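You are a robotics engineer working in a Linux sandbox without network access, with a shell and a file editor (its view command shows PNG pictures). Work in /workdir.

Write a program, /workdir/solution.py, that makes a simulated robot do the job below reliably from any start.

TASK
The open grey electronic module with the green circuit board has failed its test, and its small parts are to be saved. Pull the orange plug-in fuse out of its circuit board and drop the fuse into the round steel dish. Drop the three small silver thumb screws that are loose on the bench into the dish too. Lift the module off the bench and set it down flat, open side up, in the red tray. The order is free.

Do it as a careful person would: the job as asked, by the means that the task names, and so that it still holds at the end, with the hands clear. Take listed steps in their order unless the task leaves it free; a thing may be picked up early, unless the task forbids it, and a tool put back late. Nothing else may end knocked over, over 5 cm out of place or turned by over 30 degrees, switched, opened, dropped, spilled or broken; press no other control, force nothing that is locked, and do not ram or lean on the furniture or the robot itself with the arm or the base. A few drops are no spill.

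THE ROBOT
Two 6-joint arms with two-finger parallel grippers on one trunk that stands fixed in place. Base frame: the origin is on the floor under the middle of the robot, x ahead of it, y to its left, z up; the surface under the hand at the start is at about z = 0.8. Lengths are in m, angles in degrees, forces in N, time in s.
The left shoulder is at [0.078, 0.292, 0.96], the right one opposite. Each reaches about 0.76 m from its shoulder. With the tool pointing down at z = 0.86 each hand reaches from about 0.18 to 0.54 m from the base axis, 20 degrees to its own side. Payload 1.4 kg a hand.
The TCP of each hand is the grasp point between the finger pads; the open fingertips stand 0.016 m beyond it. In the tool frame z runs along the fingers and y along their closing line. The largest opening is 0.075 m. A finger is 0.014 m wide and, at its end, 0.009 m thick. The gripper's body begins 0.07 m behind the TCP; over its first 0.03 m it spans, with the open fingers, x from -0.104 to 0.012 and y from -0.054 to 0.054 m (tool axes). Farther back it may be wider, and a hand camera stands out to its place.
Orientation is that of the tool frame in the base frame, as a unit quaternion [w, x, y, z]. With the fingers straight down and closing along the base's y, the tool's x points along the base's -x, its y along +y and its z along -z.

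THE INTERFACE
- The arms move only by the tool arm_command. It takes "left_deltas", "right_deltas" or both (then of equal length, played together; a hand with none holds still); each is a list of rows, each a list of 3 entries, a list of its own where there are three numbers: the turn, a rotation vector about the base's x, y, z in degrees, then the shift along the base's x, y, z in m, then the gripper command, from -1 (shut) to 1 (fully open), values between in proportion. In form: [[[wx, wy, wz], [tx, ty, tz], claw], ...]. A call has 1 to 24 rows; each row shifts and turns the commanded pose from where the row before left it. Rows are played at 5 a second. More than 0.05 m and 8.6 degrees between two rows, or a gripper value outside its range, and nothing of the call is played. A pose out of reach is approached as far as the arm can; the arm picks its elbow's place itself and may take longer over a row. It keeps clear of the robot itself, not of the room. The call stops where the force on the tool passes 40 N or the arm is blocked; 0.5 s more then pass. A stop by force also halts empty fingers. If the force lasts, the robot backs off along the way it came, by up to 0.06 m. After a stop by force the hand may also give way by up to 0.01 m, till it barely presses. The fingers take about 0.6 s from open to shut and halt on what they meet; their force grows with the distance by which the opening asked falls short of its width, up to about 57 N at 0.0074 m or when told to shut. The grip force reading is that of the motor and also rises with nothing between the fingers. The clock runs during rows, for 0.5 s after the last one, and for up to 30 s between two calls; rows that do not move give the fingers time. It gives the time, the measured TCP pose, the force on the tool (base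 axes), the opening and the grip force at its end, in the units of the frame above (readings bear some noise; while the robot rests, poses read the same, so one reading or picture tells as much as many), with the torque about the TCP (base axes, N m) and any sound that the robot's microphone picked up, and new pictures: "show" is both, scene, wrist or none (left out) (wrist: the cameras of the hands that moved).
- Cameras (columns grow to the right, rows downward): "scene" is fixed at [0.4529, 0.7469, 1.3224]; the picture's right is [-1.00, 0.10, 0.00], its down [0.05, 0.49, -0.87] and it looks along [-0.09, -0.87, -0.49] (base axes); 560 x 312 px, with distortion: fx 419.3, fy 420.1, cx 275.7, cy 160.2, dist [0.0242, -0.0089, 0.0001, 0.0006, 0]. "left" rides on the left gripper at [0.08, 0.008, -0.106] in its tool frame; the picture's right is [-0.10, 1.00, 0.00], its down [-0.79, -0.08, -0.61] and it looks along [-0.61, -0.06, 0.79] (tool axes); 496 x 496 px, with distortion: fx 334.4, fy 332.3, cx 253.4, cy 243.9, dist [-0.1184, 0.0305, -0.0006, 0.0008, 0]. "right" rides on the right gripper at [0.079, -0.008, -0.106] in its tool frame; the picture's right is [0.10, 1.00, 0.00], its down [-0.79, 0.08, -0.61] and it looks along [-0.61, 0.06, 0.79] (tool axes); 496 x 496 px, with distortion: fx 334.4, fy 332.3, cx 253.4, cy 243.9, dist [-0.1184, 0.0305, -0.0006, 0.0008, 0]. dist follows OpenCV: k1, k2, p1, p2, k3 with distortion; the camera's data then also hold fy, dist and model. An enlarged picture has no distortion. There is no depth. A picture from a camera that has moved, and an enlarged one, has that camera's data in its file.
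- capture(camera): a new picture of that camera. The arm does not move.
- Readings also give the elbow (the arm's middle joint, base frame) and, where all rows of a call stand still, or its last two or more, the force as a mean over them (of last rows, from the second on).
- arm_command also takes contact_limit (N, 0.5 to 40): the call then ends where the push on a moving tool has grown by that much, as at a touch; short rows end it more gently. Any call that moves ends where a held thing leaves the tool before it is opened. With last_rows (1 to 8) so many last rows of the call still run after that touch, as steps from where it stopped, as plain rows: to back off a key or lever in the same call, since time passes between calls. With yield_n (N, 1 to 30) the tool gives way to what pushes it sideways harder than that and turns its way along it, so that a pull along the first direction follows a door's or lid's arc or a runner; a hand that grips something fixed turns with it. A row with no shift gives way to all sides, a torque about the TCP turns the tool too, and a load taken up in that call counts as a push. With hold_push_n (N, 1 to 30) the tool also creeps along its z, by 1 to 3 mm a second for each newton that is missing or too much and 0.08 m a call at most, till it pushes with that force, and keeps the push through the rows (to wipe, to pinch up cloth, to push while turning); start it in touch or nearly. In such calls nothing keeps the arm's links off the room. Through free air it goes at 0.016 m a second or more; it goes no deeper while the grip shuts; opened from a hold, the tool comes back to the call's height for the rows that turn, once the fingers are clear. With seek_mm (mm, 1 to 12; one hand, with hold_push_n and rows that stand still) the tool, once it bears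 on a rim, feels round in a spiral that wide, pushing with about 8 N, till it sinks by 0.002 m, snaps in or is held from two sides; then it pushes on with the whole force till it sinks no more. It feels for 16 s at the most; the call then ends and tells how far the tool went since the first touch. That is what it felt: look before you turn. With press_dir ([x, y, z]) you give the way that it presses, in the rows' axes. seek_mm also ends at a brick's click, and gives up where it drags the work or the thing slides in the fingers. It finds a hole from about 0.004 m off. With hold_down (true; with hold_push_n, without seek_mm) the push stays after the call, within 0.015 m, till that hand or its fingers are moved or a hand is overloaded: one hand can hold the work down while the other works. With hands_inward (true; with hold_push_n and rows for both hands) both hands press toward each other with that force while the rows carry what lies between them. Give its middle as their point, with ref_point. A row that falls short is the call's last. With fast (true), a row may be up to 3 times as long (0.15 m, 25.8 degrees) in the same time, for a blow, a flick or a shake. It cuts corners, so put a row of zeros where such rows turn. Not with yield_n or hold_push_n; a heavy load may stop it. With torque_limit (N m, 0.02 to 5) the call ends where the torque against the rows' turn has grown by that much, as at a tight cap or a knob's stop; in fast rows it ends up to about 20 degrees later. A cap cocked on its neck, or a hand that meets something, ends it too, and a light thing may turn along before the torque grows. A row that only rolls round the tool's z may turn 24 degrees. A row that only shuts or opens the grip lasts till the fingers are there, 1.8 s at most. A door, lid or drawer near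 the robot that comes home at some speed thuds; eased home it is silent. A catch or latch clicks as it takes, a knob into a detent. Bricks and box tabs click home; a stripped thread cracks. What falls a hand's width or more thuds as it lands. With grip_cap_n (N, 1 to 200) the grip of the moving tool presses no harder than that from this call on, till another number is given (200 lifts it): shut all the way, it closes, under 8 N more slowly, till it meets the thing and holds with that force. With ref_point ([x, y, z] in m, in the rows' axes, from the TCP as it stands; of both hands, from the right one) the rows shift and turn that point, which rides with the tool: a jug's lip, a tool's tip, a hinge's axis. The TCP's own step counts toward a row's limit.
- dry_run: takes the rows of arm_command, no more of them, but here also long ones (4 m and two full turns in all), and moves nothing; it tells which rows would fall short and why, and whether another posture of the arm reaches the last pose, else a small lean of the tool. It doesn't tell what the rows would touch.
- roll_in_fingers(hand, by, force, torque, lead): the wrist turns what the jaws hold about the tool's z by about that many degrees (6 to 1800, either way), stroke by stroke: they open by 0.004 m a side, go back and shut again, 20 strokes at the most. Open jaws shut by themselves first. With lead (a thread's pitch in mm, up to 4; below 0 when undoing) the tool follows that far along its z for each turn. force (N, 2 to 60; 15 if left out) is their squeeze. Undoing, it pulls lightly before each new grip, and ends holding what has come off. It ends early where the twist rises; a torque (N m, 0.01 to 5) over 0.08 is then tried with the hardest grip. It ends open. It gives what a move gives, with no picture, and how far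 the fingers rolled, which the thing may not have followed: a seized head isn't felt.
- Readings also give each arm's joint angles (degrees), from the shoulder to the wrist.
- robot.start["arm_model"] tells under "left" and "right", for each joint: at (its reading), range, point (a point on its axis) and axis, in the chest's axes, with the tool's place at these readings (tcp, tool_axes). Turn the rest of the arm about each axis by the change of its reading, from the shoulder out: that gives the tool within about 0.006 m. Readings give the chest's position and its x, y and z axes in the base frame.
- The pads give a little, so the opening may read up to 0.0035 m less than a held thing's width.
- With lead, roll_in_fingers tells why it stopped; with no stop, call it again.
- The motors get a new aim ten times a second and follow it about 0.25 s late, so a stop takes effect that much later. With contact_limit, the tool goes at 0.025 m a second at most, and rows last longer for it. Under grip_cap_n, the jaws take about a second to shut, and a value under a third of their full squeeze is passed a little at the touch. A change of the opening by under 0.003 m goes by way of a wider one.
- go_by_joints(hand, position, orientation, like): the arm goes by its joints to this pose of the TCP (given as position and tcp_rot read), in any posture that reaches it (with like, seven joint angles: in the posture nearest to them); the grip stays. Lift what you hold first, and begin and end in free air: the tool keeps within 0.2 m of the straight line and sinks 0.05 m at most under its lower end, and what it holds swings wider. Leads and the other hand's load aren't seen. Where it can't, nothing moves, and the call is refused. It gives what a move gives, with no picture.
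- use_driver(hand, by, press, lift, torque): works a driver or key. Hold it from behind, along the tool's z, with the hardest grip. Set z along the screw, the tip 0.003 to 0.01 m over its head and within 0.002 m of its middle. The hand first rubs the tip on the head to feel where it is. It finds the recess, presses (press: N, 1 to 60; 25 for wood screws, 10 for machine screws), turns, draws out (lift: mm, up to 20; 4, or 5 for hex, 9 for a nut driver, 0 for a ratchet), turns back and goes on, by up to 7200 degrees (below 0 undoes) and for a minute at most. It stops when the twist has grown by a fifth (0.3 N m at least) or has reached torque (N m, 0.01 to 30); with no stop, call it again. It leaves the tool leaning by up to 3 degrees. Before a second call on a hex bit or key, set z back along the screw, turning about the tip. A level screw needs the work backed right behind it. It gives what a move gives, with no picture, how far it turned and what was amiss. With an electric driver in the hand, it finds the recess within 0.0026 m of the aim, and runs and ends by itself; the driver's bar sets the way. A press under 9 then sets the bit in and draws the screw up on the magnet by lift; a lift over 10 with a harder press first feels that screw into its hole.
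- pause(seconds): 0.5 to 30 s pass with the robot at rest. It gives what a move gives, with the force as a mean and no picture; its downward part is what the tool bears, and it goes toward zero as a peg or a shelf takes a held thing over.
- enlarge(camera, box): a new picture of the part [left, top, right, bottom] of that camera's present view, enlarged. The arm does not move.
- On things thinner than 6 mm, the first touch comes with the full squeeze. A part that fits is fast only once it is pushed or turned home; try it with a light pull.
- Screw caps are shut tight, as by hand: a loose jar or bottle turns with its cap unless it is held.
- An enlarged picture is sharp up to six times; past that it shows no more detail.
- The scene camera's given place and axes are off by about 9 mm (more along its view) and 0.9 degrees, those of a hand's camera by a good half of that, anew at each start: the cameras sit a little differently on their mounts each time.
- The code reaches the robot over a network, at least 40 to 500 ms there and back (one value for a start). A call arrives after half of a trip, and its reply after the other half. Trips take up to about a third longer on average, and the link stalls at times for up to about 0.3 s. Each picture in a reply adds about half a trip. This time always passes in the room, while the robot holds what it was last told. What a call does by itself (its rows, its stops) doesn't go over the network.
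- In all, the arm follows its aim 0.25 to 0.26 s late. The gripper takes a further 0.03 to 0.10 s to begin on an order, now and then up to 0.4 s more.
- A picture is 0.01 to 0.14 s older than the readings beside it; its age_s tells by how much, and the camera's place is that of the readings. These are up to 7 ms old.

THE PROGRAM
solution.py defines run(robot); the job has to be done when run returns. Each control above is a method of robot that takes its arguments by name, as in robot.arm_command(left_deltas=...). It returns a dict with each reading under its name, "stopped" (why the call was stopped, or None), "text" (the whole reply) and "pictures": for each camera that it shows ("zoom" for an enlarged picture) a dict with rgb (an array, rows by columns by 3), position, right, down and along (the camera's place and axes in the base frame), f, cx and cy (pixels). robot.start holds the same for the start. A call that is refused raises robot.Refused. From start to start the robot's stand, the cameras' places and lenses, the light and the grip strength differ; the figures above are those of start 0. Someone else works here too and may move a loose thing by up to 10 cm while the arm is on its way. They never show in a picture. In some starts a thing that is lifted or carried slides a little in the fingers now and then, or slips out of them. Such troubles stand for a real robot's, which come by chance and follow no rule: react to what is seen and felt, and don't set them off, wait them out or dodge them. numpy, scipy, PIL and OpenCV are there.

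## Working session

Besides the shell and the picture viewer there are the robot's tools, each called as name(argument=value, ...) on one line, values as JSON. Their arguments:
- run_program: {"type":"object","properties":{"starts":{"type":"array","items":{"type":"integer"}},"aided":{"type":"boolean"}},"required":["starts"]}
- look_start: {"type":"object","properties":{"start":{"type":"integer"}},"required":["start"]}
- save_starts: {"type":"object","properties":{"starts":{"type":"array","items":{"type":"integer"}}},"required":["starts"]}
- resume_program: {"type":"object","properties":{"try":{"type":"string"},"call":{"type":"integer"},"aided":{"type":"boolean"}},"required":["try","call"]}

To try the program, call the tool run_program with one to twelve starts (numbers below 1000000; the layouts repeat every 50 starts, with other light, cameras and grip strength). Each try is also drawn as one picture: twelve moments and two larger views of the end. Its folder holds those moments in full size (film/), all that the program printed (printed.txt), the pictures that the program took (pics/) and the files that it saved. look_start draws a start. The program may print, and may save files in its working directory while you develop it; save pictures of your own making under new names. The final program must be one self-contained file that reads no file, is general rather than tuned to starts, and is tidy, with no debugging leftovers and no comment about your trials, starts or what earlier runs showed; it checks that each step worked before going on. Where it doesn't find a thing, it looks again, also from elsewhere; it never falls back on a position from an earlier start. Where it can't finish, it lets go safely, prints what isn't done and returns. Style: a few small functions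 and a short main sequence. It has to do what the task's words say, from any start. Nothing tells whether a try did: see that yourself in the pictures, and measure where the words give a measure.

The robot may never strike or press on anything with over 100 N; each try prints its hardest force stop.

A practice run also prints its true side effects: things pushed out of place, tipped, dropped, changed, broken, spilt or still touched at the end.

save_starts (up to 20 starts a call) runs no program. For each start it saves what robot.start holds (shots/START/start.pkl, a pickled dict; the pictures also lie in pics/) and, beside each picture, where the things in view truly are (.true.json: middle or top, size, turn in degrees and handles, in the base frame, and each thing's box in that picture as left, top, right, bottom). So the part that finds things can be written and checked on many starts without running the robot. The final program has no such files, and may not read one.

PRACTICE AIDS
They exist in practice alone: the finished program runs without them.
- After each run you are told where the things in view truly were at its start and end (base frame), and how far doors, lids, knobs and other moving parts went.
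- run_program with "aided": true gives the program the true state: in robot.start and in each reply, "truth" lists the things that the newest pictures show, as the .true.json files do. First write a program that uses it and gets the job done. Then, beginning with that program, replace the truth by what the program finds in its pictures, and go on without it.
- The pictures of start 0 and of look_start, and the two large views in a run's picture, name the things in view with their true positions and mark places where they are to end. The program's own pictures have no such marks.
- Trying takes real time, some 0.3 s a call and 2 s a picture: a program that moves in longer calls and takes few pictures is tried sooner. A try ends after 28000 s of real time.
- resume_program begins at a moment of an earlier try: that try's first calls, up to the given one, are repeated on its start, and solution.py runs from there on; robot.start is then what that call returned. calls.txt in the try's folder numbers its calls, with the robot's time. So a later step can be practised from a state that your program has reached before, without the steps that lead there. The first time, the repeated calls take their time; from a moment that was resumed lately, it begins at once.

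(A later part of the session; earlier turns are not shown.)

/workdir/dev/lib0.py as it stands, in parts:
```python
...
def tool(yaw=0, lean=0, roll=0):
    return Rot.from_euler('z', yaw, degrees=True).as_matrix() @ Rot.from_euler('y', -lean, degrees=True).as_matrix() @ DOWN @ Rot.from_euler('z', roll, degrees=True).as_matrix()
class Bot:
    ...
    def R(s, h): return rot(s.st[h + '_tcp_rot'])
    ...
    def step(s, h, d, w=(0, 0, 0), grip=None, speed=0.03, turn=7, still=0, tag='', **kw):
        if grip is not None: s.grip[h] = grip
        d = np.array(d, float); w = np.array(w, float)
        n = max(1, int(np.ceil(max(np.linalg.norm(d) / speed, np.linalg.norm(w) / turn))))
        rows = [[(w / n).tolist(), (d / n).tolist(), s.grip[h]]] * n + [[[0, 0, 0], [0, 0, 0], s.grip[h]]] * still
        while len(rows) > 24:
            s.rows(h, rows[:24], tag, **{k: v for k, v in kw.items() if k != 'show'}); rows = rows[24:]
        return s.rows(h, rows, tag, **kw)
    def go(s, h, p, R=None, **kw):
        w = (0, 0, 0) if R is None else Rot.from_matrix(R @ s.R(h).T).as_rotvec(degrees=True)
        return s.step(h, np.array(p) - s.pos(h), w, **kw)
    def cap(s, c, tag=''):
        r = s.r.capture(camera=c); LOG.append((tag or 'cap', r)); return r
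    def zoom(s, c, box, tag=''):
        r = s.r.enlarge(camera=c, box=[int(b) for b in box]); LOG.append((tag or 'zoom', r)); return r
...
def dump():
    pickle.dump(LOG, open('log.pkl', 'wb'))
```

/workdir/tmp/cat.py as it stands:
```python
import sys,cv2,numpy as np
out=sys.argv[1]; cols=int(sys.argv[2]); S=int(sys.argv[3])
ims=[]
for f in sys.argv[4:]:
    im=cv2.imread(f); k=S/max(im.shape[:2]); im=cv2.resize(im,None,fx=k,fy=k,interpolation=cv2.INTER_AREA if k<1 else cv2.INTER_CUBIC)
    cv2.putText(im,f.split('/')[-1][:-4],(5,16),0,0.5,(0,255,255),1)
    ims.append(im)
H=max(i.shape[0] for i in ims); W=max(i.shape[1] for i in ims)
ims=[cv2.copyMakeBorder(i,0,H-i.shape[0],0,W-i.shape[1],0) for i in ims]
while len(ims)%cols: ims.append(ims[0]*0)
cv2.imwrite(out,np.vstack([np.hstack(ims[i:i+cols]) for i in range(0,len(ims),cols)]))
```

View /workdir/tmp/a.png

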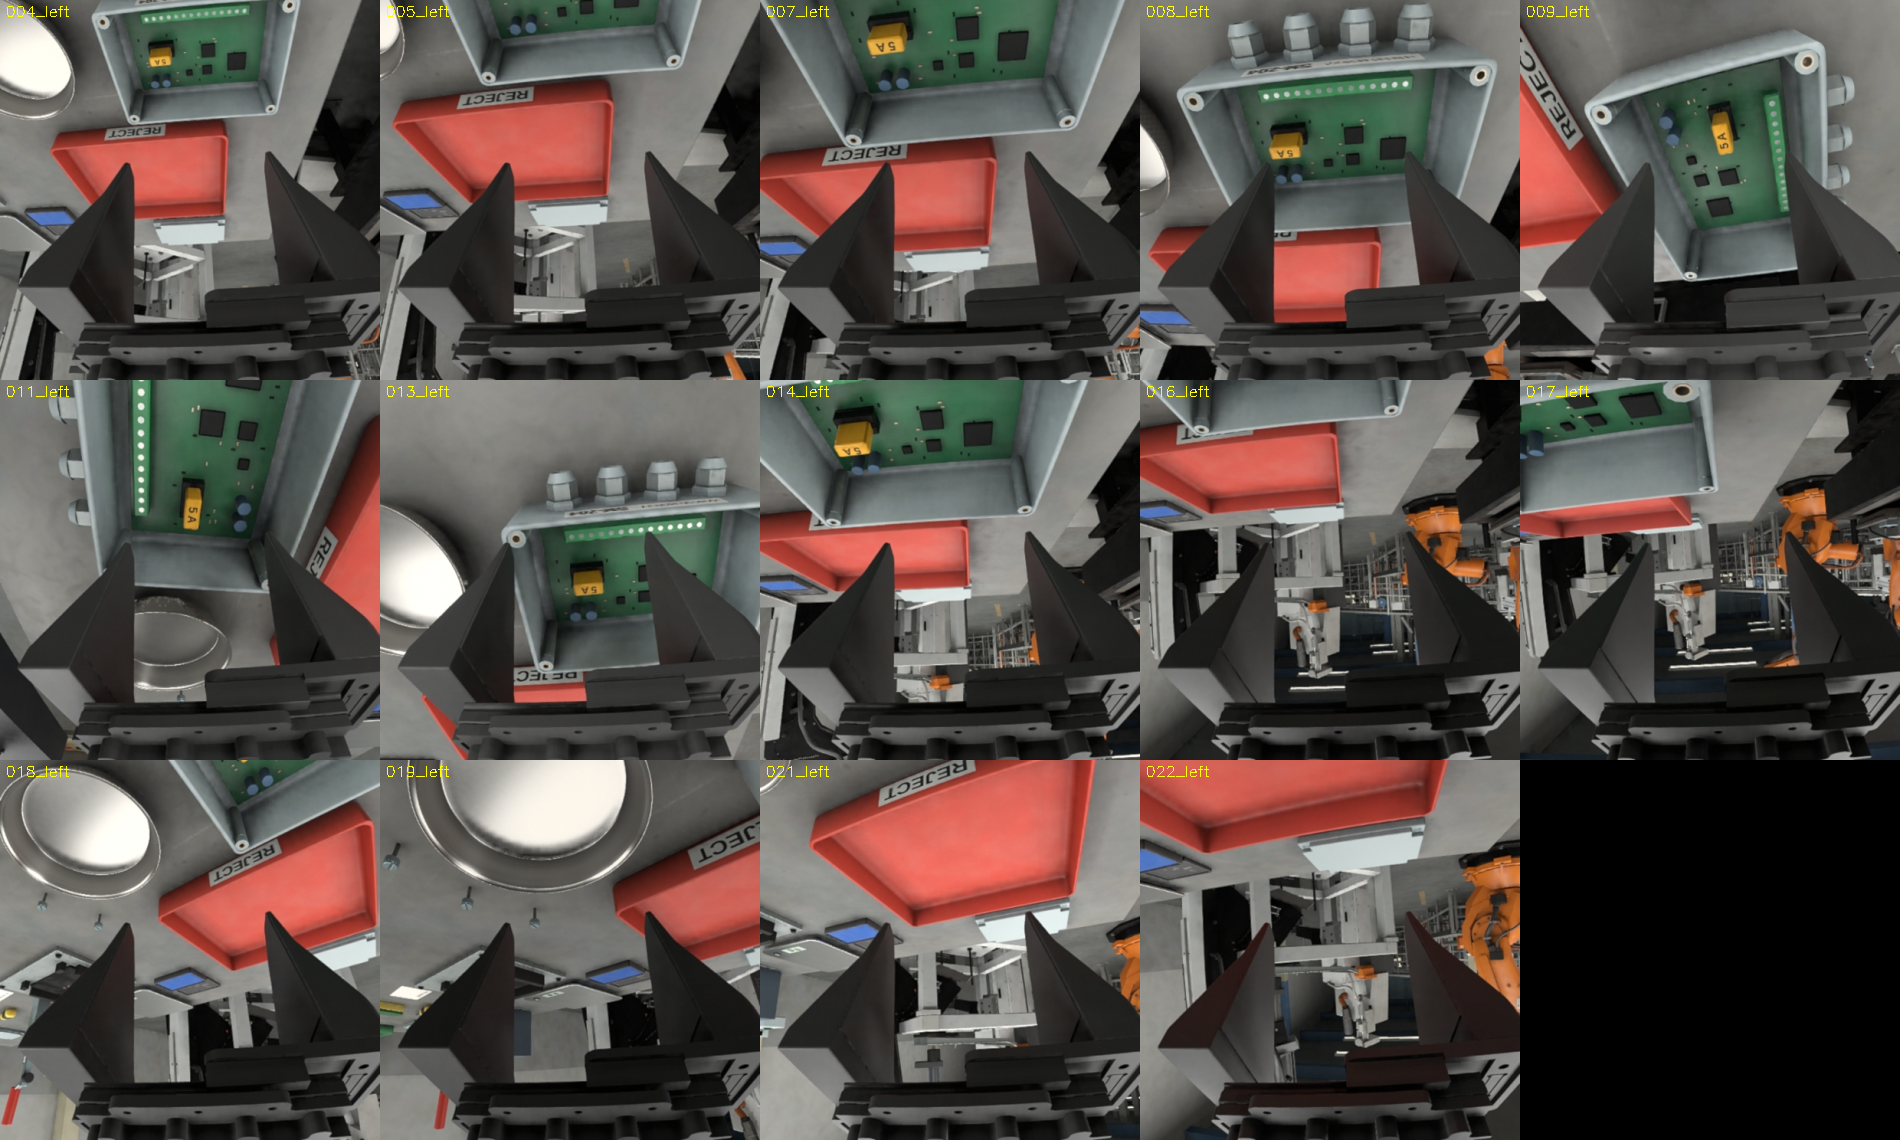

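```bash
cd /workdir; cat > dev/truecam.py <<'E'
import numpy as np, pickle, sys
from scipy.spatial.transform import Rotation as Rot
from scipy.optimize import least_squares
np.set_printoptions(precision=1,suppress=True,linewidth=200)
def rot(q): return Rot.from_quat([q[1], q[2], q[3], q[0]]).as_matrix()
def proj(p,P,Rc=None,pos=None):
    Rc=np.array([p['right'],p['down'],p['along']]).T if Rc is None else Rc
    pos=p['position'] if pos is None else pos
    c=(P-pos)@Rc; x=c[:,0]/c[:,2]; y=c[:,1]/c[:,2]
    k1,k2,p1,p2,k3=p.get('dist',np.zeros(5)); r2=x*x+y*y; d=1+k1*r2+k2*r2*r2+k3*r2**3
    return np.c_[p['f']*(x*d+2*p1*x*y+p2*(r2+2*x*x))+p['cx'], p.get('fy',p['f'])*(y*d+p1*(r2+2*y*y)+2*p2*x*y)+p['cy']]
a=np.linspace(0,2*np.pi,48,endpoint=False)
def circ(r,z,c=(0,0)): return np.c_[c[0]+r*np.cos(a),c[1]+r*np.sin(a),a*0+z]
def rr(hx,hy,r,z,cx=0): return np.c_[cx+np.sign(np.cos(a+1e-3))*(hx-r)+r*np.cos(a),np.sign(np.sin(a+1e-3))*(hy-r)+r*np.sin(a),a*0+z]
def model(t):
    n=t['name']; c=np.array(t['centre']); c[2]=0.8
    if n=='lid thumb screw': P=np.r_[circ(.006,.026),circ(.006,.018),circ(.0015,0)]
    elif n=='plug-in fuse': P=np.r_[rr(.005,.011,.001,.042),rr(.005,.011,.001,.027),rr(.0005,.007,.0002,.013)]
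    elif n=='steel parts dish': P=np.r_[circ(.0745,.0405),circ(.060,0)]
    elif n=='reject tray': P=np.r_[rr(.1175,.135,.013,.04),rr(.1125,.13,.012,0)]
    elif n=='electronic module':
        P=np.r_[rr(.065,.09,.006,.06,.012),rr(.065,.09,.006,0,.012)]
        for y in(-.048,.048): P=np.r_[P,np.c_[a*0-.077,y+.006*np.cos(a),.028+.006*np.sin(a)],np.c_[a*0-.071,y+.0095*np.cos(a),.028+.0095*np.sin(a)]]
    else: return None
    return P+c
def fit(st,h,truth=None,prior=0.008):
    p=st['pictures'][h]; obs=[(model(t),np.array(t['box'],float)) for t in (truth or st['truth']) if 'box' in t and model(t) is not None]
    R0=np.array([p['right'],p['down'],p['along']]).T
    obs=[(P,b) for P,b in obs if ((P-p['position'])@R0)[:,2].min()>0.03]
    def f(x):
        r=[]
        for P,b in obs:
            u=proj(p,P,Rot.from_rotvec(x[:3],degrees=True).as_matrix()@R0,p['position']+x[3:]/1000)
            e=np.r_[u.min(0),u.max(0)]-b
            ok=(b>-10)&(b<506)
            if (b<-60).any() or (b>556).any(): ok[:]=False
            r.append(e[ok])
        return np.concatenate(r+[x[3:]/1000/prior*0.3,x[:3]*0.01])
    r=least_squares(f,np.zeros(6),loss='soft_l1')
    return r.x,np.sqrt(np.mean(r.fun[:-6]**2)) if len(r.fun)>6 else 99,len(r.fun)-6
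if __name__=='__main__':
  for run in sys.argv[1:]:
    print(run)
    for tag,st in pickle.load(open(run+'/log.pkl','rb')):
        if tag not in('L','R'): continue
        h='left' if tag=='L' else 'right'
        x,e,n=fit(st,h); p=st['pictures'][h]
        if n<10: continue
        tcp=np.array(st[h+'_position']); R=rot(st[h+'_tcp_rot']); dR=Rot.from_rotvec(x[:3],degrees=True).as_matrix()
        dt=(p['position']+x[3:]/1000+dR@(tcp-p['position'])-tcp)*1000
        print(tag,'rot',x[:3],'rot_tool',R.T@x[:3],'dcam',x[3:],'dtcp',dt,'tool',R.T@dt,f'rms {e:.1f} n {n}',np.array(st[h+'_joint angles'])[[0,1,3,4,5,6]].round())
E
python3 dev/truecam.py runs/004_start0 runs/004_start5 runs/004_start10 | sed 's/  */ /g'
```

```text
runs/004_start0
runs/004_start5
runs/004_start10
```

```bash
cd /workdir; python3 - <<'E'
import pickle
L=pickle.load(open('runs/004_start0/log.pkl','rb'))
for tag,st in L[4:6]:
    print(tag,[ (t['name'],t.get('box')) for t in st['truth']], st['pictures'].keys())
print([ (t['name'],t.get('box')) for t in L[0][1]['truth']])
E
ls runs/004_start0/pics | head -20
```

```text
L [('electronic module', None), ('plug-in fuse', None), ('steel parts dish', None), ('lid thumb screw', None), ('lid thumb screw', None), ('lid thumb screw', None), ('reject tray', None), ('red nest clamp', None), ('record card', None)] dict_keys(['left'])
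L [('electronic module', None), ('plug-in fuse', None), ('steel parts dish', None), ('lid thumb screw', None), ('lid thumb screw', None), ('lid thumb screw', None), ('reject tray', None), ('red nest clamp', None), ('record card', None)] dict_keys(['left'])
[('electronic module', None), ('plug-in fuse', None), ('steel parts dish', None), ('lid thumb screw', None), ('lid thumb screw', None), ('lid thumb screw', None), ('reject tray', None), ('left bench drawer', None), ('red nest clamp', None), ('record card', None), ('bench scale tare button', None), ('ink pad', None), ('rubber stamp', None)]
000_left.json
000_left.png
000_right.json
000_right.png
000_scene.json
000_scene.png
004_left.json
004_left.png
005_left.json
005_left.png
007_left.json
007_left.png
008_left.json
008_left.png
009_left.json
009_left.png
011_left.json
011_left.png
013_left.json
013_left.png
```

```bash
cd /workdir; cat > tmp/startfit.py <<'E'
import sys; sys.path.insert(0,'dev')
from truecam import *
import json
for h in('left','right','scene'):
  for s in range(40 if h!='scene' else 8):
    st=pickle.load(open(f'shots/{s}/start.pkl','rb')); tr=json.load(open(f'shots/{s}/pics/000_{h}.true.json'))['things']
    try: x,e,n=fit(st,h,tr)
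    except Exception as ex: continue
    if n<12: continue
    p=st['pictures'][h]
    if h=='scene': print(s,h,x,f'rms {e:.1f} n {n}'); continue
    tcp=np.array(st[h+'_position']); R=rot(st[h+'_tcp_rot']); dR=Rot.from_rotvec(x[:3],degrees=True).as_matrix()
    dt=(p['position']+x[3:]/1000+dR@(tcp-p['position'])-tcp)*1000
    print(s,h,'rot',x[:3],'dcam',x[3:],'dtcp',dt,f'rms {e:.1f} n {n}')
E
python3 tmp/startfit.py | sed 's/  */ /g'
```

```text
0 left rot [-0.4 -3. 0.5] dcam [-3.5 -6.4 -6.9] dtcp [ 2. -6.4 -2.6] rms 9.0 n 27
1 left rot [ 0.3 -1.7 -1.3] dcam [ 3.2 -8.1 0.6] dtcp [ 6.1 -9.3 2.9] rms 2.0 n 15
2 left rot [ 7.6 -1.1 -6.9] dcam [-13.9 20. 82.5] dtcp [-12.5 24.4 83.4] rms 7.0 n 13
3 left rot [ 2.1 8.1 15.6] dcam [-119.4 -56. 147.1] dtcp [-137.3 -32.6 137.3] rms 15.8 n 13
5 left rot [ 2.9 -2. -3.2] dcam [-5. 0.1 -1. ] dtcp [-1.8 0.8 1.5] rms 2.2 n 15
7 left rot [ 1.3 -0.1 3.6] dcam [ -3. -19.1 12.7] dtcp [ -2.6 -11.6 12.7] rms 20.8 n 14
8 left rot [ 10. 4. -12.8] dcam [ 22.6 75.5 153.9] dtcp [ 14. 77.9 147.8] rms 10.9 n 13
15 left rot [ 0.1 3.4 -3.5] dcam [14.3 17.7 30.5] dtcp [ 7.2 13.1 25.9] rms 12.3 n 15
19 left rot [ 3.2 -0.8 -3.1] dcam [ 0.4 -3.5 -1.3] dtcp [ 1.6 -1.9 -0.4] rms 4.4 n 15
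20 left rot [-2.5 6.1 2.5] dcam [-29.4 23.3 80.5] dtcp [-40.7 21.7 73.1] rms 16.8 n 15
21 left rot [-1.8 1.1 2.7] dcam [-11. 3.2 2.4] dtcp [-12.7 3.6 1.1] rms 1.0 n 14
24 left rot [ 1.9 1.4 -0.9] dcam [7.2 1.6 4. ] dtcp [4.5 3.8 1.9] rms 8.2 n 27
25 left rot [ 2.5 -2.3 -1.8] dcam [-4.1 -6.3 3.6] dtcp [-0.2 -4.2 6.4] rms 3.3 n 15
30 left rot [2. 1.6 2.1] dcam [ 6.2 -17.9 14. ] dtcp [ 3.4 -11.3 11.5] rms 3.0 n 15
38 left rot [ 2.4 -1.4 -2.6] dcam [-1.9 -2.6 -1.5] dtcp [ 0.3 -1.8 0.1] rms 1.9 n 15
39 left rot [ 3.7 1.9 -8.2] dcam [ 5.6 26.8 22. ] dtcp [ 0.9 22.7 18.9] rms 10.1 n 15
1 right rot [ 0.7 -0.3 -2.2] dcam [-2.7 5.4 3.7] dtcp [-1.8 3.6 4.3] rms 1.2 n 27
2 right rot [ 2.5 2.7 -0.3] dcam [ 5.5 -10.1 7.2] dtcp [ 0.5 -5.8 4. ] rms 4.8 n 13
4 right rot [-3.8 -2.4 0.9] dcam [-10.9 10.3 6.5] dtcp [-6.5 4.7 9.7] rms 2.2 n 14
5 right rot [-2.6 -2.3 0.7] dcam [-15. -5.5 -8. ] dtcp [-11. -9.2 -5.1] rms 2.3 n 27
7 right rot [-0. 1.6 2.8] dcam [ 0.9 -7.6 -7.9] dtcp [ -2.6 -3.9 -10.1] rms 20.0 n 27
8 right rot [2.2 1.9 0.4] dcam [ -1. -13.2 13.2] dtcp [-4.6 -8.7 11. ] rms 5.3 n 13
9 right rot [1.5 1.3 0.3] dcam [-8.2 4.4 16. ] dtcp [-10.8 7.7 14.4] rms 16.6 n 23
10 right rot [ 0.4 -0.6 0.4] dcam [-4.2 -3.3 6.8] dtcp [-3. -2.1 7.7] rms 1.6 n 14
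13 right rot [-1.3 1.9 1.5] dcam [ 5.5 -7.1 -7.2] dtcp [ 1.7 -7.4 -10. ] rms 20.2 n 27
15 right rot [-0.5 -0.6 -0.6] dcam [-7.1 1.7 -0.9] dtcp [-5.9 0. -0.1] rms 18.1 n 27
16 right rot [-1.5 1. 0.9] dcam [ 1.2 -3.5 -4.7] dtcp [-0.8 -5.1 -6.3] rms 1.2 n 27
17 right rot [-2.2 2.1 3. ] dcam [ -5.7 -10.3 -0.3] dtcp [-10.2 -10.2 -3.6] rms 21.3 n 27
19 right rot [-1.1 -1.4 2.1] dcam [-5. -2.5 -0.1] dtcp [-2.7 -1.7 1.8] rms 20.3 n 27
20 right rot [ 0.6 -2.3 -2.6] dcam [-16.8 9.8 -8.1] dtcp [-12.3 7.1 -4.8] rms 1.1 n 27
21 right rot [ 2.5 -1.2 -1.7] dcam [-11.7 6.7 2.7] dtcp [-9.3 9. 4.7] rms 16.2 n 23
22 right rot [-2.7 2.2 1.1] dcam [ 3.8 -5.2 -1.9] dtcp [-0.4 -8.7 -5.3] rms 1.3 n 27
23 right rot [-0.3 -1.2 -0.4] dcam [-5.6 6.2 3.4] dtcp [-3.3 5.3 5. ] rms 17.2 n 27
25 right rot [ 0.8 -3.3 -1.2] dcam [-4.1 7.4 -6.2] dtcp [ 2.1 7.2 -1.4] rms 1.3 n 27
27 right rot [ 0.8 -0.6 -1.2] dcam [-13.5 16.6 25.8] dtcp [-12.1 16.4 26.8] rms 17.9 n 23
28 right rot [ 1. -2.1 -0.2] dcam [-7.7 4.7 -6.1] dtcp [-3.8 6.2 -2.9] rms 1.2 n 27
29 right rot [-5.4 0.1 4. ] dcam [-3.8 -8.5 -7.5] dtcp [ -4.5 -12.8 -8.3] rms 19.9 n 27
30 right rot [-1.2 -3.8 1.9] dcam [-12.5 10.8 1.9] dtcp [-5.9 11.4 7.3] rms 16.6 n 28
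32 right rot [-0.5 -0.9 3.8] dcam [-16.2 -11.7 13.9] dtcp [-15.3 -7.3 15. ] rms 17.9 n 23
34 right rot [ 0.4 1.1 -0.9] dcam [-0.9 -0.7 1.2] dtcp [-2.8 -1.2 -0.2] rms 23.4 n 13
36 right rot [-2. -0.8 -1.5] dcam [-4.7 4.4 -5.7] dtcp [-3.1 -1.4 -4.8] rms 20.2 n 27
37 right rot [-0. 5.7 -1.9] dcam [13.4 2.2 -3.5] dtcp [ 2.6 -0.4 -11. ] rms 5.0 n 13
38 right rot [-1.3 -0.2 -3.4] dcam [-0.9 13.8 -6.6] dtcp [-0.2 6.5 -6.5] rms 1.5 n 27
0 scene [-1. -1.5 -0. 1.7 4.8 -5.9] rms 1.2 n 28
1 scene [-0.3 -0.3 0.1 2.8 -7.6 18.7] rms 1.2 n 28
2 scene [ 0.1 -0.6 0.9 -4.1 -6.3 13.4] rms 1.3 n 28
3 scene [ 0.3 -0.5 -0.3 -2.7 6.4 1.7] rms 0.9 n 28
4 scene [ -0.4 2. 0.4 42.7 21. -17. ] rms 8.1 n 28
5 scene [-0. -0.5 0.5 6.4 2.1 10.7] rms 1.8 n 28
6 scene [ -0.6 -0.6 0.7 -11.7 1.1 2.5] rms 1.1 n 28
7 scene [ 0.3 -0.4 -0.7 -5.9 2.7 11.2] rms 1.3 n 28
```

```bash
cd /workdir; cat > tmp/geo1.py <<'E'
import sys; sys.path.insert(0,'dev')
from truecam import *
import cv2
np.set_printoptions(precision=4,suppress=True)
L=pickle.load(open('runs/004_start0/log.pkl','rb'))
st=[s for t,s in L if t=='L'][0]; p=st['pictures']['left']; im=p['rgb']
g=cv2.GaussianBlur(im.astype(np.float32).mean(2),(0,0),0.8)
uv=[]
for u,v in np.array([(104,22),(289,5),(271,109),(134,119)])*496/380:
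    u=int(u);v=int(v); v0=max(v-4,0); w=g[v0:v+5,u-4:u+5]; j,i=np.unravel_index(w.argmin(),w.shape); 
    cu,cv=u-4+i,v0+j; w=g[cv-2:cv+3,cu-2:cu+3]; w=np.clip(w.mean()-w,0,None); yy,xx=np.mgrid[-2:3,-2:3]
    uv.append((cu+(w*xx).sum()/w.sum(),cv+(w*yy).sum()/w.sum()))
uv=np.array(uv); print(uv)
R0=np.array([p['right'],p['down'],p['along']]).T
def cam(x): return Rot.from_rotvec(x[:3],degrees=True).as_matrix()@R0,p['position']+x[3:6]/1000
def f(x):
    a,b=x[6],0.082
    P=np.array([[-a,-b,0],[-a,b,0],[a,b,0],[a,-b,0]])+[0.4,0.22,0.86]
    return (proj(p,P,*cam(x))-uv).ravel()
r=least_squares(f,np.r_[np.zeros(6),0.057]); print(r.x,r.fun)
ims=[]
for z,c in((0.86,(0.4,0.22)),(0.84,(0.63,0.12))):
    s=0.0004 if z>0.85 else 0.0005
    yy,xx=np.mgrid[-250:250,-320:320]
    P=np.c_[c[0]+yy.ravel()*s,c[1]+xx.ravel()*s,np.full(xx.size,z)]
    m=proj(p,P,*cam(r.x)).reshape(500,640,2).astype(np.float32)
    o=cv2.remap(im,m[...,0],m[...,1],cv2.INTER_CUBIC)[...,::-1].copy()
    hx,hy=((0.065,0.09) if z>0.85 else (0.1175,0.135))
    cv2.rectangle(o,(int(320-hy/s),int(250-hx/s)),(int(320+hy/s),int(250+hx/s)),(0,255,255),1)
    ims.append(o)
cv2.imwrite('tmp/a.png',np.hstack(ims))
E
python3 tmp/geo1.py
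```

```text
[[133.334   28.5333]
 [377.6539   6.58  ]
 [352.8472 142.0343]
 [174.8907 155.0156]]
[-0.2369 -3.0439  0.5543 -5.313  -7.1108 -0.3028  0.0567] [ 0.0018  0.0027  0.0012 -0.0028 -0.0018  0.0021 -0.0021 -0.0019]
```

View /workdir/tmp/a.png

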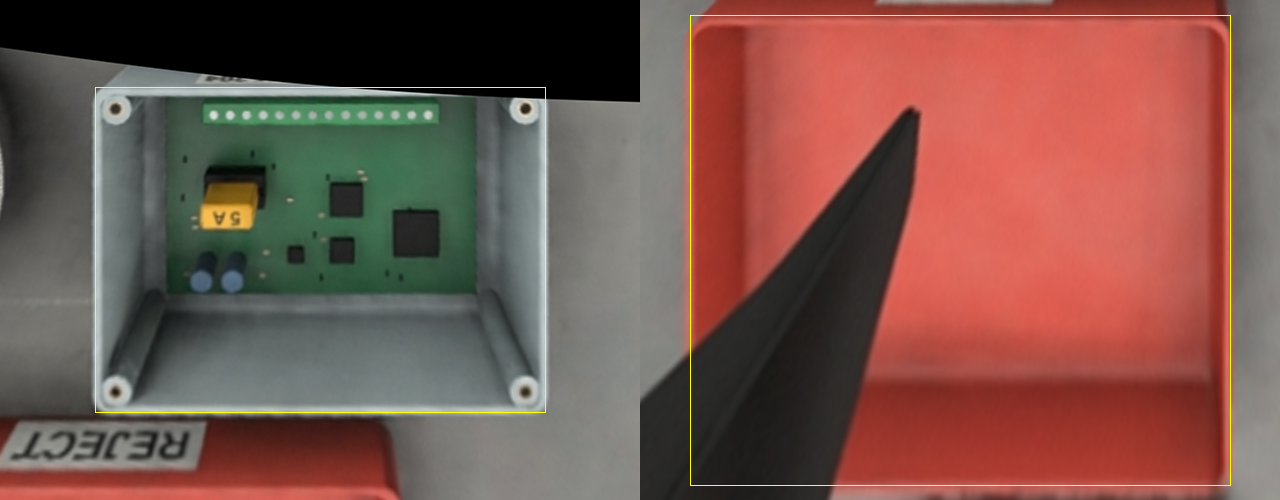

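```bash
cd /workdir; cat > dev/featcam.py <<'E'
import sys; sys.path.insert(0,'/workdir/dev')
from truecam import proj,rot,Rot,least_squares,np,pickle
import cv2
from scipy.ndimage import map_coordinates as mc
np.set_printoptions(precision=1,suppress=True,linewidth=200)
def patch(p,img,Rc,pos,c,half,s):
    n=int(half/s); yy,xx=np.mgrid[-n:n+1,-n:n+1]
    P=np.c_[c[0]+yy.ravel()*s,c[1]+xx.ravel()*s,np.full(xx.size,c[2])]
    m=proj(p,P,Rc,pos).reshape(2*n+1,2*n+1,2).astype(np.float32)
    return cv2.remap(img,m[...,0],m[...,1],cv2.INTER_LINEAR,borderMode=cv2.BORDER_REPLICATE),m
s=0.0004
yy,xx=np.mgrid[-14:15,-14:15]; r=np.hypot(yy,xx)*s
TI=cv2.GaussianBlur(np.clip((r-0.0018)/0.0012,0,1).astype(np.float32),(0,0),1.2)
yy,xx=np.mgrid[-24:25,-24:25]; r=np.hypot(yy,xx)*s
TS=cv2.GaussianBlur((r<0.0058).astype(np.float32),(0,0),1.5)
def feats(st,h,truth,Rc,pos,half):
    p=st['pictures'][h]; rgb=p['rgb'].astype(np.float32); g=rgb.mean(2); out=[]
    for t in truth:
        c=np.array(t['centre'])
        if t['name']=='electronic module': pts=[(c+[0.012+a,b,0.03],TI,g,0.85) for a in(-.057,.057) for b in(-.082,.082)]
        elif t['name']=='lid thumb screw': pts=[(np.r_[c[:2],0.8265],TS,rgb[...,2]*1.5-rgb[...,0]*.5,0.45)]
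        else: continue
        for P,T,img,th in pts:
            if ((P-pos)@Rc)[2]<0.03: continue
            u=proj(p,P[None],Rc,pos)[0]
            if u.min()<4 or u.max()>492: continue
            w,m=patch(p,img,Rc,pos,P,half+T.shape[0]*s/2,s); n=cv2.matchTemplate(w,T,cv2.TM_CCOEFF_NORMED)
            j,i=np.unravel_index(n.argmax(),n.shape); k=T.shape[0]//2
            if n.max()>th and w[j:j+2*k,i:i+2*k].std()>8 and w[j:j+2*k,i:i+2*k].mean()>70: out.append((P,m[j+k,i+k]))
    return out
def trayedge(st,h,truth,Rc,pos,rng):
    p=st['pictures'][h]; rgb=p['rgb'].astype(np.float32); red=cv2.GaussianBlur(rgb[...,0]-rgb[...,1],(0,0),0.7); out=[]
    c=np.array([t for t in truth if t['name']=='reject tray'][0]['centre'])+[0,0,0.02]
    for n,hl,d in(((1,0,0),.12,.1175),((0,1,0),.1,.135),((0,-1,0),.1,.135)):
        n=np.array(n,float); tn=np.array([-n[1],n[0],0])
        if (pos-(c+n*d))@n>0.0: continue
        for a in np.linspace(-hl,hl,9):
            P=c+n*d+tn*a
            if ((P-pos)@Rc)[2]<0.03: continue
            u,u2,u3=proj(p,np.array([P,P+tn*.001,P+n*.001]),Rc,pos); t=(u2-u)/np.linalg.norm(u2-u); nn=np.array([t[1],-t[0]]); nn*=np.sign(nn@(u3-u))
            if u.min()<10 or u.max()>486: continue
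            k=np.arange(-rng,rng,0.25); v=mc(red,[u[1]+nn[1]*k,u[0]+nn[0]*k],order=1); dv=v[:-6]-v[6:]
            if dv.max()>25 and v[-1]<20: out.append((P,u+nn*k[dv.argmax()+3],nn))
    return out
def fitcam(st,h,truth,x0):
    p=st['pictures'][h]; R0=np.array([p['right'],p['down'],p['along']]).T
    cam=lambda x:(Rot.from_rotvec(x[:3],degrees=True).as_matrix()@R0,p['position']+x[3:]/1000)
    x=x0.copy()
    for half,rng in((0.018,18),(0.008,8),(0.004,4)):
        F=feats(st,h,truth,*cam(x),half); E=trayedge(st,h,truth,*cam(x),rng)
        if len(F)<2: return None
        def f(x):
            r=[(proj(p,np.array([a for a,b in F]),*cam(x))-np.array([b for a,b in F])).ravel()]
            if E: r.append(((proj(p,np.array([e[0] for e in E]),*cam(x))-np.array([e[1] for e in E]))*np.array([e[2] for e in E])).sum(1)*0.5)
            return np.concatenate(r+[(x-x0)*[.05,.05,.05,.02,.02,.02]])
        r=least_squares(f,x,loss='soft_l1',f_scale=0.7); x=r.x
    sd=np.sqrt(np.diag(np.linalg.inv(r.jac.T@r.jac)))*0.4
    return x,np.sqrt(np.mean(r.fun[:-6]**2)),len(F),len(E),sd
if __name__=='__main__':
  for run in sys.argv[1:]:
    print(run); L=pickle.load(open(run+'/log.pkl','rb')); truth=L[0][1]['truth']; X={'left':np.zeros(6),'right':np.zeros(6)}; OUT=[]
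    for tag,st in L:
        if tag not in('L','R'): continue
        h='left' if tag=='L' else 'right'
        o=fitcam(st,h,truth,X[h])
        if o is None: continue
        x,e,n,ne,sd=o; p=st['pictures'][h]
        if e>1.0 or sd[:3].max()>0.6: continue
        X[h]=x
        tcp=np.array(st[h+'_position']); R=rot(st[h+'_tcp_rot']); dR=Rot.from_rotvec(x[:3],degrees=True).as_matrix()
        dt=(p['position']+x[3:]/1000+dR@(tcp-p['position'])-tcp)*1000
        print(tag,'rot',x[:3],'tool',R.T@x[:3],'dtcp',dt,f'rms {e:.1f} n {n},{ne} sd {sd[:3].max():.1f},{sd[3:].max():.1f}',np.array(st[h+'_joint angles'])[[0,1,3,4,5,6]].round().astype(int))
E
python3 dev/featcam.py runs/004_start0 runs/004_start5 runs/004_start10 | sed 's/  */ /g'
```

```text
runs/004_start0
L rot [-0.5 -3.1 1.2] tool [-1.4 -2.9 -0.7] dtcp [ -1.8 -10. 0.9] rms 0.1 n 2,16 sd 0.6,4.1 [27 15 88 57 89 -2]
L rot [-0.7 -2.3 0.7] tool [-1. -2.3 -0.2] dtcp [-1.7 -8.6 2. ] rms 0.1 n 3,6 sd 0.4,2.6 [39 24 90 41 91 3]
R rot [1. 2.8 0.5] tool [-2. 2.3 0.1] dtcp [ 6.4 -8.3 -11.2] rms 0.1 n 3,10 sd 0.2,1.3 [28 15 79 71 92 7]
R rot [0.7 2.7 0.6] tool [-1.7 2.3 -0.2] dtcp [ 7.1 -7.8 -13. ] rms 0.1 n 2,8 sd 0.4,2.2 [26 23 92 51 92 6]
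R rot [0.7 2.4 0.7] tool [-1.6 2. -0.3] dtcp [ 7.9 -6.9 -13.1] rms 0.0 n 2,7 sd 0.4,1.8 [26 24 98 42 92 6]
R rot [0.7 3.1 1. ] tool [-2. 2.6 -0. ] dtcp [ 8.8 -9.5 -12.5] rms 0.0 n 3,6 sd 0.4,1.0 [ 27 15 117 19 93 6]
R rot [1.3 3. 0.1] tool [-2.3 2.3 -0.1] dtcp [ 6.4 -7.9 -11.2] rms 0.0 n 3,1 sd 0.4,1.1 [26 38 78 63 90 6]
runs/004_start5
L rot [ 1.9 -1.9 -2.4] tool [-1.6 -0.7 3.1] dtcp [ 7.6 1.5 -1.8] rms 0.1 n 2,17 sd 0.5,3.4 [30 32 63 65 90 1]
R rot [-2.3 1.6 -0.3] tool [ 1.6 2.3 -0.1] dtcp [-9.3 -6.1 2.9] rms 0.0 n 3,10 sd 0.2,1.6 [17 23 67 74 89 -2]
R rot [-2.6 1.7 0.1] tool [ 1.8 2.5 -0.5] dtcp [-10. -3.7 2.9] rms 0.1 n 3,7 sd 0.2,0.7 [17 30 82 54 89 -3]
R rot [-2.4 1.8 0.1] tool [ 1.6 2.5 -0.5] dtcp [-10.1 -3.7 2.6] rms 0.2 n 3,7 sd 0.2,0.6 [16 30 89 45 89 -3]
R rot [-2.5 1.9 -0.4] tool [ 1.6 2.7 -0.5] dtcp [-10.6 -3.7 -2.6] rms 0.1 n 3,8 sd 0.1,0.6 [ 16 20 110 22 88 -3]
R rot [-2.4 1.8 0.4] tool [ 1.7 2.5 -0.4] dtcp [-7.3 -4. 7.7] rms 0.1 n 3,7 sd 0.3,1.0 [16 45 64 69 90 -3]
runs/004_start10
L rot [-1.6 1.1 2.2] tool [ 0.9 0. -2.8] dtcp [ 5.1 -5.8 -1.8] rms 0.2 n 3,5 sd 0.5,2.8 [44 31 80 45 93 8]
R rot [ 0.8 -0.8 1.5] tool [-0.8 -1. -1.3] dtcp [-4.6 -2.3 6.3] rms 0.1 n 2,10 sd 0.3,3.6 [21 11 85 70 89 0]
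R rot [ 0.7 -0.8 1.5] tool [-0.8 -1. -1.4] dtcp [-3.5 -1. 4.6] rms 0.1 n 2,8 sd 0.3,1.9 [19 19 98 49 90 -1]
R rot [ 0.1 -1. 1.9] tool [-0.7 -0.9 -1.8] dtcp [-5.9 -1.9 5.9] rms 0.2 n 3,10 sd 0.1,0.5 [ 19 11 121 19 90 -1]
R rot [ 1.2 -0.6 1.4] tool [-0.9 -1. -1.4] dtcp [-1.1 -1.5 5.4] rms 0.0 n 3,4 sd 0.4,1.2 [19 33 86 61 90 -1]
```

```bash
cd /workdir; cat > tmp/ins.py <<'E'
import sys; sys.path.insert(0,'dev')
from featcam import *
rows=[]
for run,x in(('004_start0',[-.3,-3,.6,-5,-7,0]),('004_start5',[2,-2,-2.4,2,1,-4]),('004_start10',[-1.6,1.1,2.2,7,-6,0])):
    L=pickle.load(open(f'runs/{run}/log.pkl','rb')); truth=L[0][1]['truth']; c=np.array(truth[0]['centre']); x=np.array(x); row=[]
    for k in(0,3):
        st=[s for t,s in L if t=='L'][k]; p=st['pictures']['left']; R0=np.array([p['right'],p['down'],p['along']]).T
        for a in(-.057,.057):
            for b in(-.082,.082):
                w,m=patch(p,p['rgb'],Rot.from_rotvec(x[:3],degrees=True).as_matrix()@R0,p['position']+x[3:]/1000,c+[0.012+a,b,0.03],0.016,0.0002); row.append(w[...,::-1])
    rows.append(np.hstack(row))
cv2.imwrite('tmp/a.png',np.vstack(rows))
E
python3 tmp/ins.py
```

```text
(no output)
```

View /workdir/tmp/a.png

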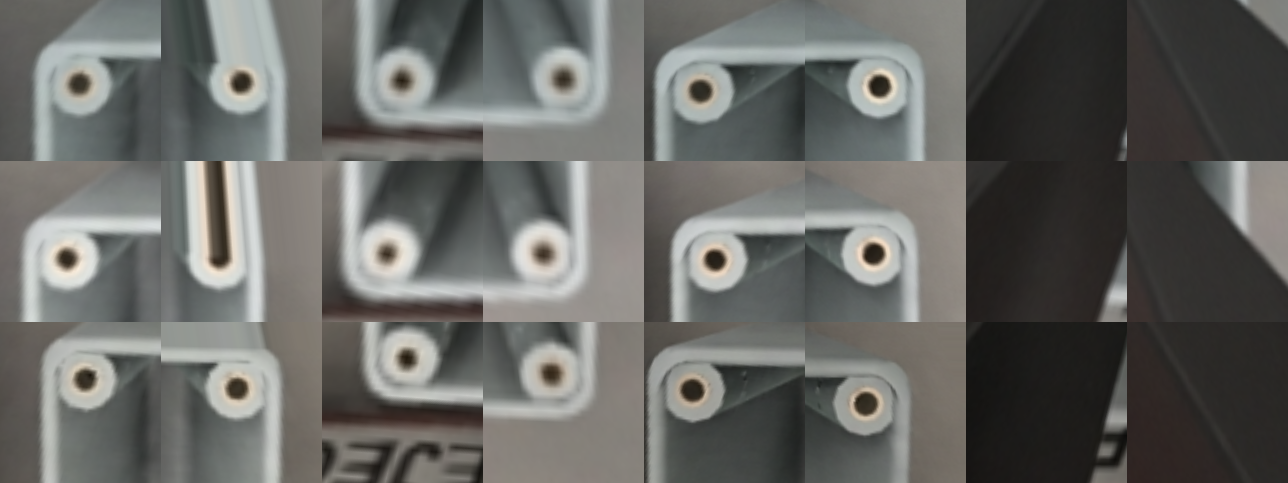

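```bash
cd /workdir; python3 - <<'E'
s=open('dev/featcam.py').read()
s=s.replace("yy,xx=np.mgrid[-14:15,-14:15]; r","yy,xx=np.mgrid[-9:10,-9:10]; r").replace("np.clip((r-0.0018)/0.0012,0,1)","np.clip((r-0.0016)/0.0008,0,1)").replace("TI,g,0.85","TI,g,0.8").replace("b,0.03],TI","b,0.0295],TI")
s=s.replace("if e>1.0 or sd[:3].max()>0.6","if e>1.0 or sd[:3].max()>0.9")
open('dev/featcam.py','w').write(s)
E
python3 dev/featcam.py runs/004_start0 runs/004_start5 runs/004_start10 | sed 's/  */ /g' | grep -v '^R'
```

```text
runs/004_start0
L rot [ 0. -2.8 0.5] tool [-0.1 -2.8 -0.5] dtcp [-0.6 -7.4 4.9] rms 0.2 n 4,22 sd 0.2,0.9 [14 7 87 72 94 14]
L rot [-0.2 -2.5 0.5] tool [ 0. -2.5 -0.6] dtcp [ 0.6 -5.8 6.9] rms 0.1 n 2,24 sd 0.1,0.7 [13 14 88 58 94 12]
L rot [-0. -2.6 0.5] tool [-0.1 -2.6 -0.5] dtcp [ 0.3 -5.1 4.2] rms 0.1 n 2,20 sd 0.1,0.5 [12 21 93 52 94 12]
L rot [ 1.2 -4.2 0.5] tool [-1.2 -4.2 -0.5] dtcp [-1. -6.2 1.8] rms 0.4 n 2,10 sd 0.2,0.7 [12 24 94 62 90 12]
L rot [ 0.3 -3.4 0.4] tool [ 3.3 -0.9 -0.4] dtcp [ 1.5 -1.1 2.1] rms 0.1 n 3,3 sd 0.3,0.9 [ 12 22 101 58 89 92]
L rot [ 0.8 -2.9 -0.1] tool [-0.9 -2.9 -0.1] dtcp [-0.5 -5.6 -0.5] rms 0.1 n 2,5 sd 0.8,3.1 [18 34 84 76 86 17]
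L rot [-0.4 -2.7 0.4] tool [ 0.2 -2.7 -0.5] dtcp [-1. -4.9 6.3] rms 0.1 n 2,22 sd 0.1,0.6 [ 9 1 120 30 94 9]
L rot [-0.8 -2.5 0.7] tool [ 0.1 -2.5 -1.1] dtcp [-1.7 -2.7 9.5] rms 0.1 n 2,16 sd 0.2,0.9 [ 11 -14 126 24 98 8]
L rot [-0.1 -2.4 0.6] tool [-0.4 -2.4 -0.5] dtcp [-5.9 -2.3 10.8] rms 0.1 n 2,13 sd 0.2,0.9 [ -2 -12 146 -4 89 -1]
L rot [-0.5 -2.7 0.6] tool [-1.1 -2.5 -0.3] dtcp [ 1. -8.2 2.4] rms 0.1 n 3,16 sd 0.2,1.3 [27 15 88 57 89 -2]
L rot [-0.6 -2.2 0.5] tool [-0.9 -2.2 -0.1] dtcp [-1.5 -8.2 2.4] rms 0.2 n 3,6 sd 0.5,2.6 [39 24 90 41 91 3]
runs/004_start5
L rot [ 2.2 -1.1 -2.5] tool [-1.4 -1.1 3. ] dtcp [3.1 2.4 1.6] rms 0.2 n 3,22 sd 0.2,0.9 [19 21 69 76 95 19]
L rot [ 2.2 -1. -2.6] tool [-1.2 -1. 3.2] dtcp [3.4 0.3 0.9] rms 0.1 n 2,23 sd 0.1,0.7 [18 30 66 65 96 17]
L rot [ 2.2 -1.1 -2.7] tool [-1.3 -1.1 3.1] dtcp [3. 1.3 0.5] rms 0.1 n 2,19 sd 0.1,0.6 [17 34 72 58 95 17]
L rot [-0. -2.7 -3.3] tool [ 0. -2.7 3.3] dtcp [ 1.9 5.6 -1.7] rms 0.2 n 2,9 sd 0.4,1.5 [17 38 72 70 90 17]
L rot [ 1.6 -2.5 -3.1] tool [ 2.1 -2.1 3.1] dtcp [-4.5 -0.1 -3.9] rms 0.3 n 3,2 sd 0.4,0.9 [17 35 81 64 89 97]
L rot [ 2.5 -1. -2. ] tool [-1.2 -0.9 3. ] dtcp [2.7 1.4 1.6] rms 0.1 n 2,12 sd 0.2,0.9 [ 16 13 105 33 97 15]
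L rot [ 2.7 -0.8 -1.2] tool [-1.1 -0.8 2.7] dtcp [2.5 2.9 3.9] rms 0.1 n 2,15 sd 0.2,0.9 [ 18 0 113 23 102 13]
L rot [ 3. -0.9 -1.2] tool [-0.9 -0.9 3.1] dtcp [0. 3.6 4.1] rms 0.1 n 2,13 sd 0.2,0.9 [ 8 0 136 -7 97 5]
L rot [ 2.4 -1.7 -2.2] tool [-2. -0.3 3. ] dtcp [ 7.3 -1.2 -0.3] rms 0.2 n 3,17 sd 0.1,0.8 [30 32 63 65 90 1]
L rot [ 6.8 1.1 -6.4] tool [-1.8 4.9 7.9] dtcp [21. -7.4 12.1] rms 0.8 n 3,4 sd 0.8,3.9 [40 40 64 51 92 4]
runs/004_start10
L rot [-2.4 0.2 2.6] tool [ 1.6 0.2 -3.1] dtcp [ 6.2 -1.6 1.3] rms 0.2 n 4,21 sd 0.2,0.9 [23 11 83 73 96 22]
L rot [-2.7 0.3 2.1] tool [ 1.8 0.3 -2.9] dtcp [ 7.4 -1.7 1.8] rms 0.1 n 2,23 sd 0.1,0.7 [20 18 83 60 97 20]
L rot [-2.5 0.1 2.4] tool [ 1.8 0.1 -2.9] dtcp [ 7.6 -0.7 -0.1] rms 0.1 n 2,18 sd 0.1,0.6 [20 24 89 53 96 19]
L rot [-2.3 -2.6 2.7] tool [ 2.3 -2.6 -2.7] dtcp [ 4.7 0.4 -1.4] rms 0.5 n 2,8 sd 0.5,1.8 [20 27 90 63 90 19]
L rot [-2.4 -0.4 3.1] tool [ 0.8 2.4 -3.1] dtcp [ 0.9 8.4 -1.4] rms 0.0 n 3,1 sd 0.5,1.4 [ 19 24 97 59 89 100]
L rot [-2. 0.7 2.2] tool [ 1.2 -0.4 -2.8] dtcp [ 7.2 -5.7 -1.7] rms 0.1 n 3,15 sd 0.2,1.3 [34 21 80 59 92 4]
L rot [-1.6 0.9 2.4] tool [ 0.7 -0.2 -2.9] dtcp [ 4.3 -5.8 -2. ] rms 0.5 n 3,5 sd 0.6,3.3 [44 31 80 45 93 8]
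```

```bash
cd /workdir; cat > dev/e3.py <<'E'
def run(robot):
    b = Bot(robot); b.show=lambda *a: None
    try:
        b.go('right',(0.40,-0.25,0.98),tool(0,10))
        b.go('left',(0.40,0.0,0.93),tool(0,0),show='wrist')
        b.go('left',(0.40,0.0,0.93),tool(0,0))
        b.go('right',(0.40,-0.16,0.92),tool(85,50))
        b.go('right',(0.40,-0.16,0.92),tool(85,50),show='wrist')
        b.zoom('right',(120,40,380,300))
        b.zoom('left',(130,170,213,253)); b.zoom('left',(310,160,393,243))
        b.step('left',(0,0,0),grip=-1); b.zoom('left',(210,165,293,248))
        b.zoom('scene',(200,0,440,200))
        b.step('left',(0,0,0),grip=1)
        b.go('left',(0.40,-0.02,0.93),tool(-85,0),show='wrist')
        b.cap('right');b.zoom('right',(120,40,380,300))
    finally:
        dump()
E
cat dev/lib0.py dev/e3.py > solution.py
```

```text
(no output)
```

run_program(starts=[6])

```text
start 6: the program ran to its end; ended at 20 s after 15 calls; force stops 0; side effects: none; picture: runs/005_start6/film.png
truly, at the start (base frame, m): electronic module middle [0.388, 0.22, 0.83], turned -90.0 degrees; plug-in fuse middle [0.396, 0.18, 0.828], turned -90.0 degrees; steel parts dish middle [0.38, 0.01, 0.821], turned -90.0 degrees; lid thumb screw middle [0.33, -0.12, 0.813], turned -90.0 degrees; lid thumb screw middle [0.41, -0.13, 0.813], turned -90.0 degrees; lid thumb screw middle [0.49, -0.11, 0.813], turned -90.0 degrees; reject tray middle [0.63, 0.12, 0.82], turned -90.0 degrees; left bench drawer middle [0.37, -0.1, 0.675], slid to 0.0 (shut 0.0, open 0.36); ink pad middle [0.81, -0.165, 0.808], turned -90.0 degrees
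truly, at the end (base frame, m): electronic module middle [0.388, 0.22, 0.83], turned -90.0 degrees; plug-in fuse middle [0.396, 0.18, 0.828], turned -90.0 degrees; steel parts dish middle [0.38, 0.01, 0.821], turned -90.0 degrees; lid thumb screw middle [0.33, -0.12, 0.813], turned -90.0 degrees; lid thumb screw middle [0.41, -0.13, 0.813], turned -90.0 degrees; lid thumb screw middle [0.49, -0.11, 0.813], turned -90.0 degrees; reject tray middle [0.63, 0.12, 0.82], turned -90.0 degrees; ink pad middle [0.81, -0.165, 0.808], turned -90.0 degrees
truly, parts that move: left bench drawer slides from 0 (shut) to 360 (open) mm: 0 at the start, 0 to 0 on the way, 0 at the end; bench scale tare button slides from 0 (shut) to 2 (open) mm: -0 at the start, -0 to -0 on the way, -0 at the end
```

```bash
cd /workdir; R=$(ls -dt runs/*start6 | head -1); cat $R/calls.txt | cut -c1-150; python3 tmp/cat.py tmp/a.png 4 450 $(ls $R/pics/*.png | tail -n +5)
```

```text
1 1.5 s arm_command
2 5.9 s arm_command
3 7.2 s arm_command
4 10.8 s arm_command
5 11.8 s arm_command
6 12.3 s enlarge
7 12.7 s enlarge
8 13.2 s enlarge
9 14.8 s arm_command
10 15.2 s enlarge
11 15.6 s enlarge
12 17.6 s arm_command
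13 18.8 s arm_command
14 19.3 s capture
15 19.8 s enlarge
```

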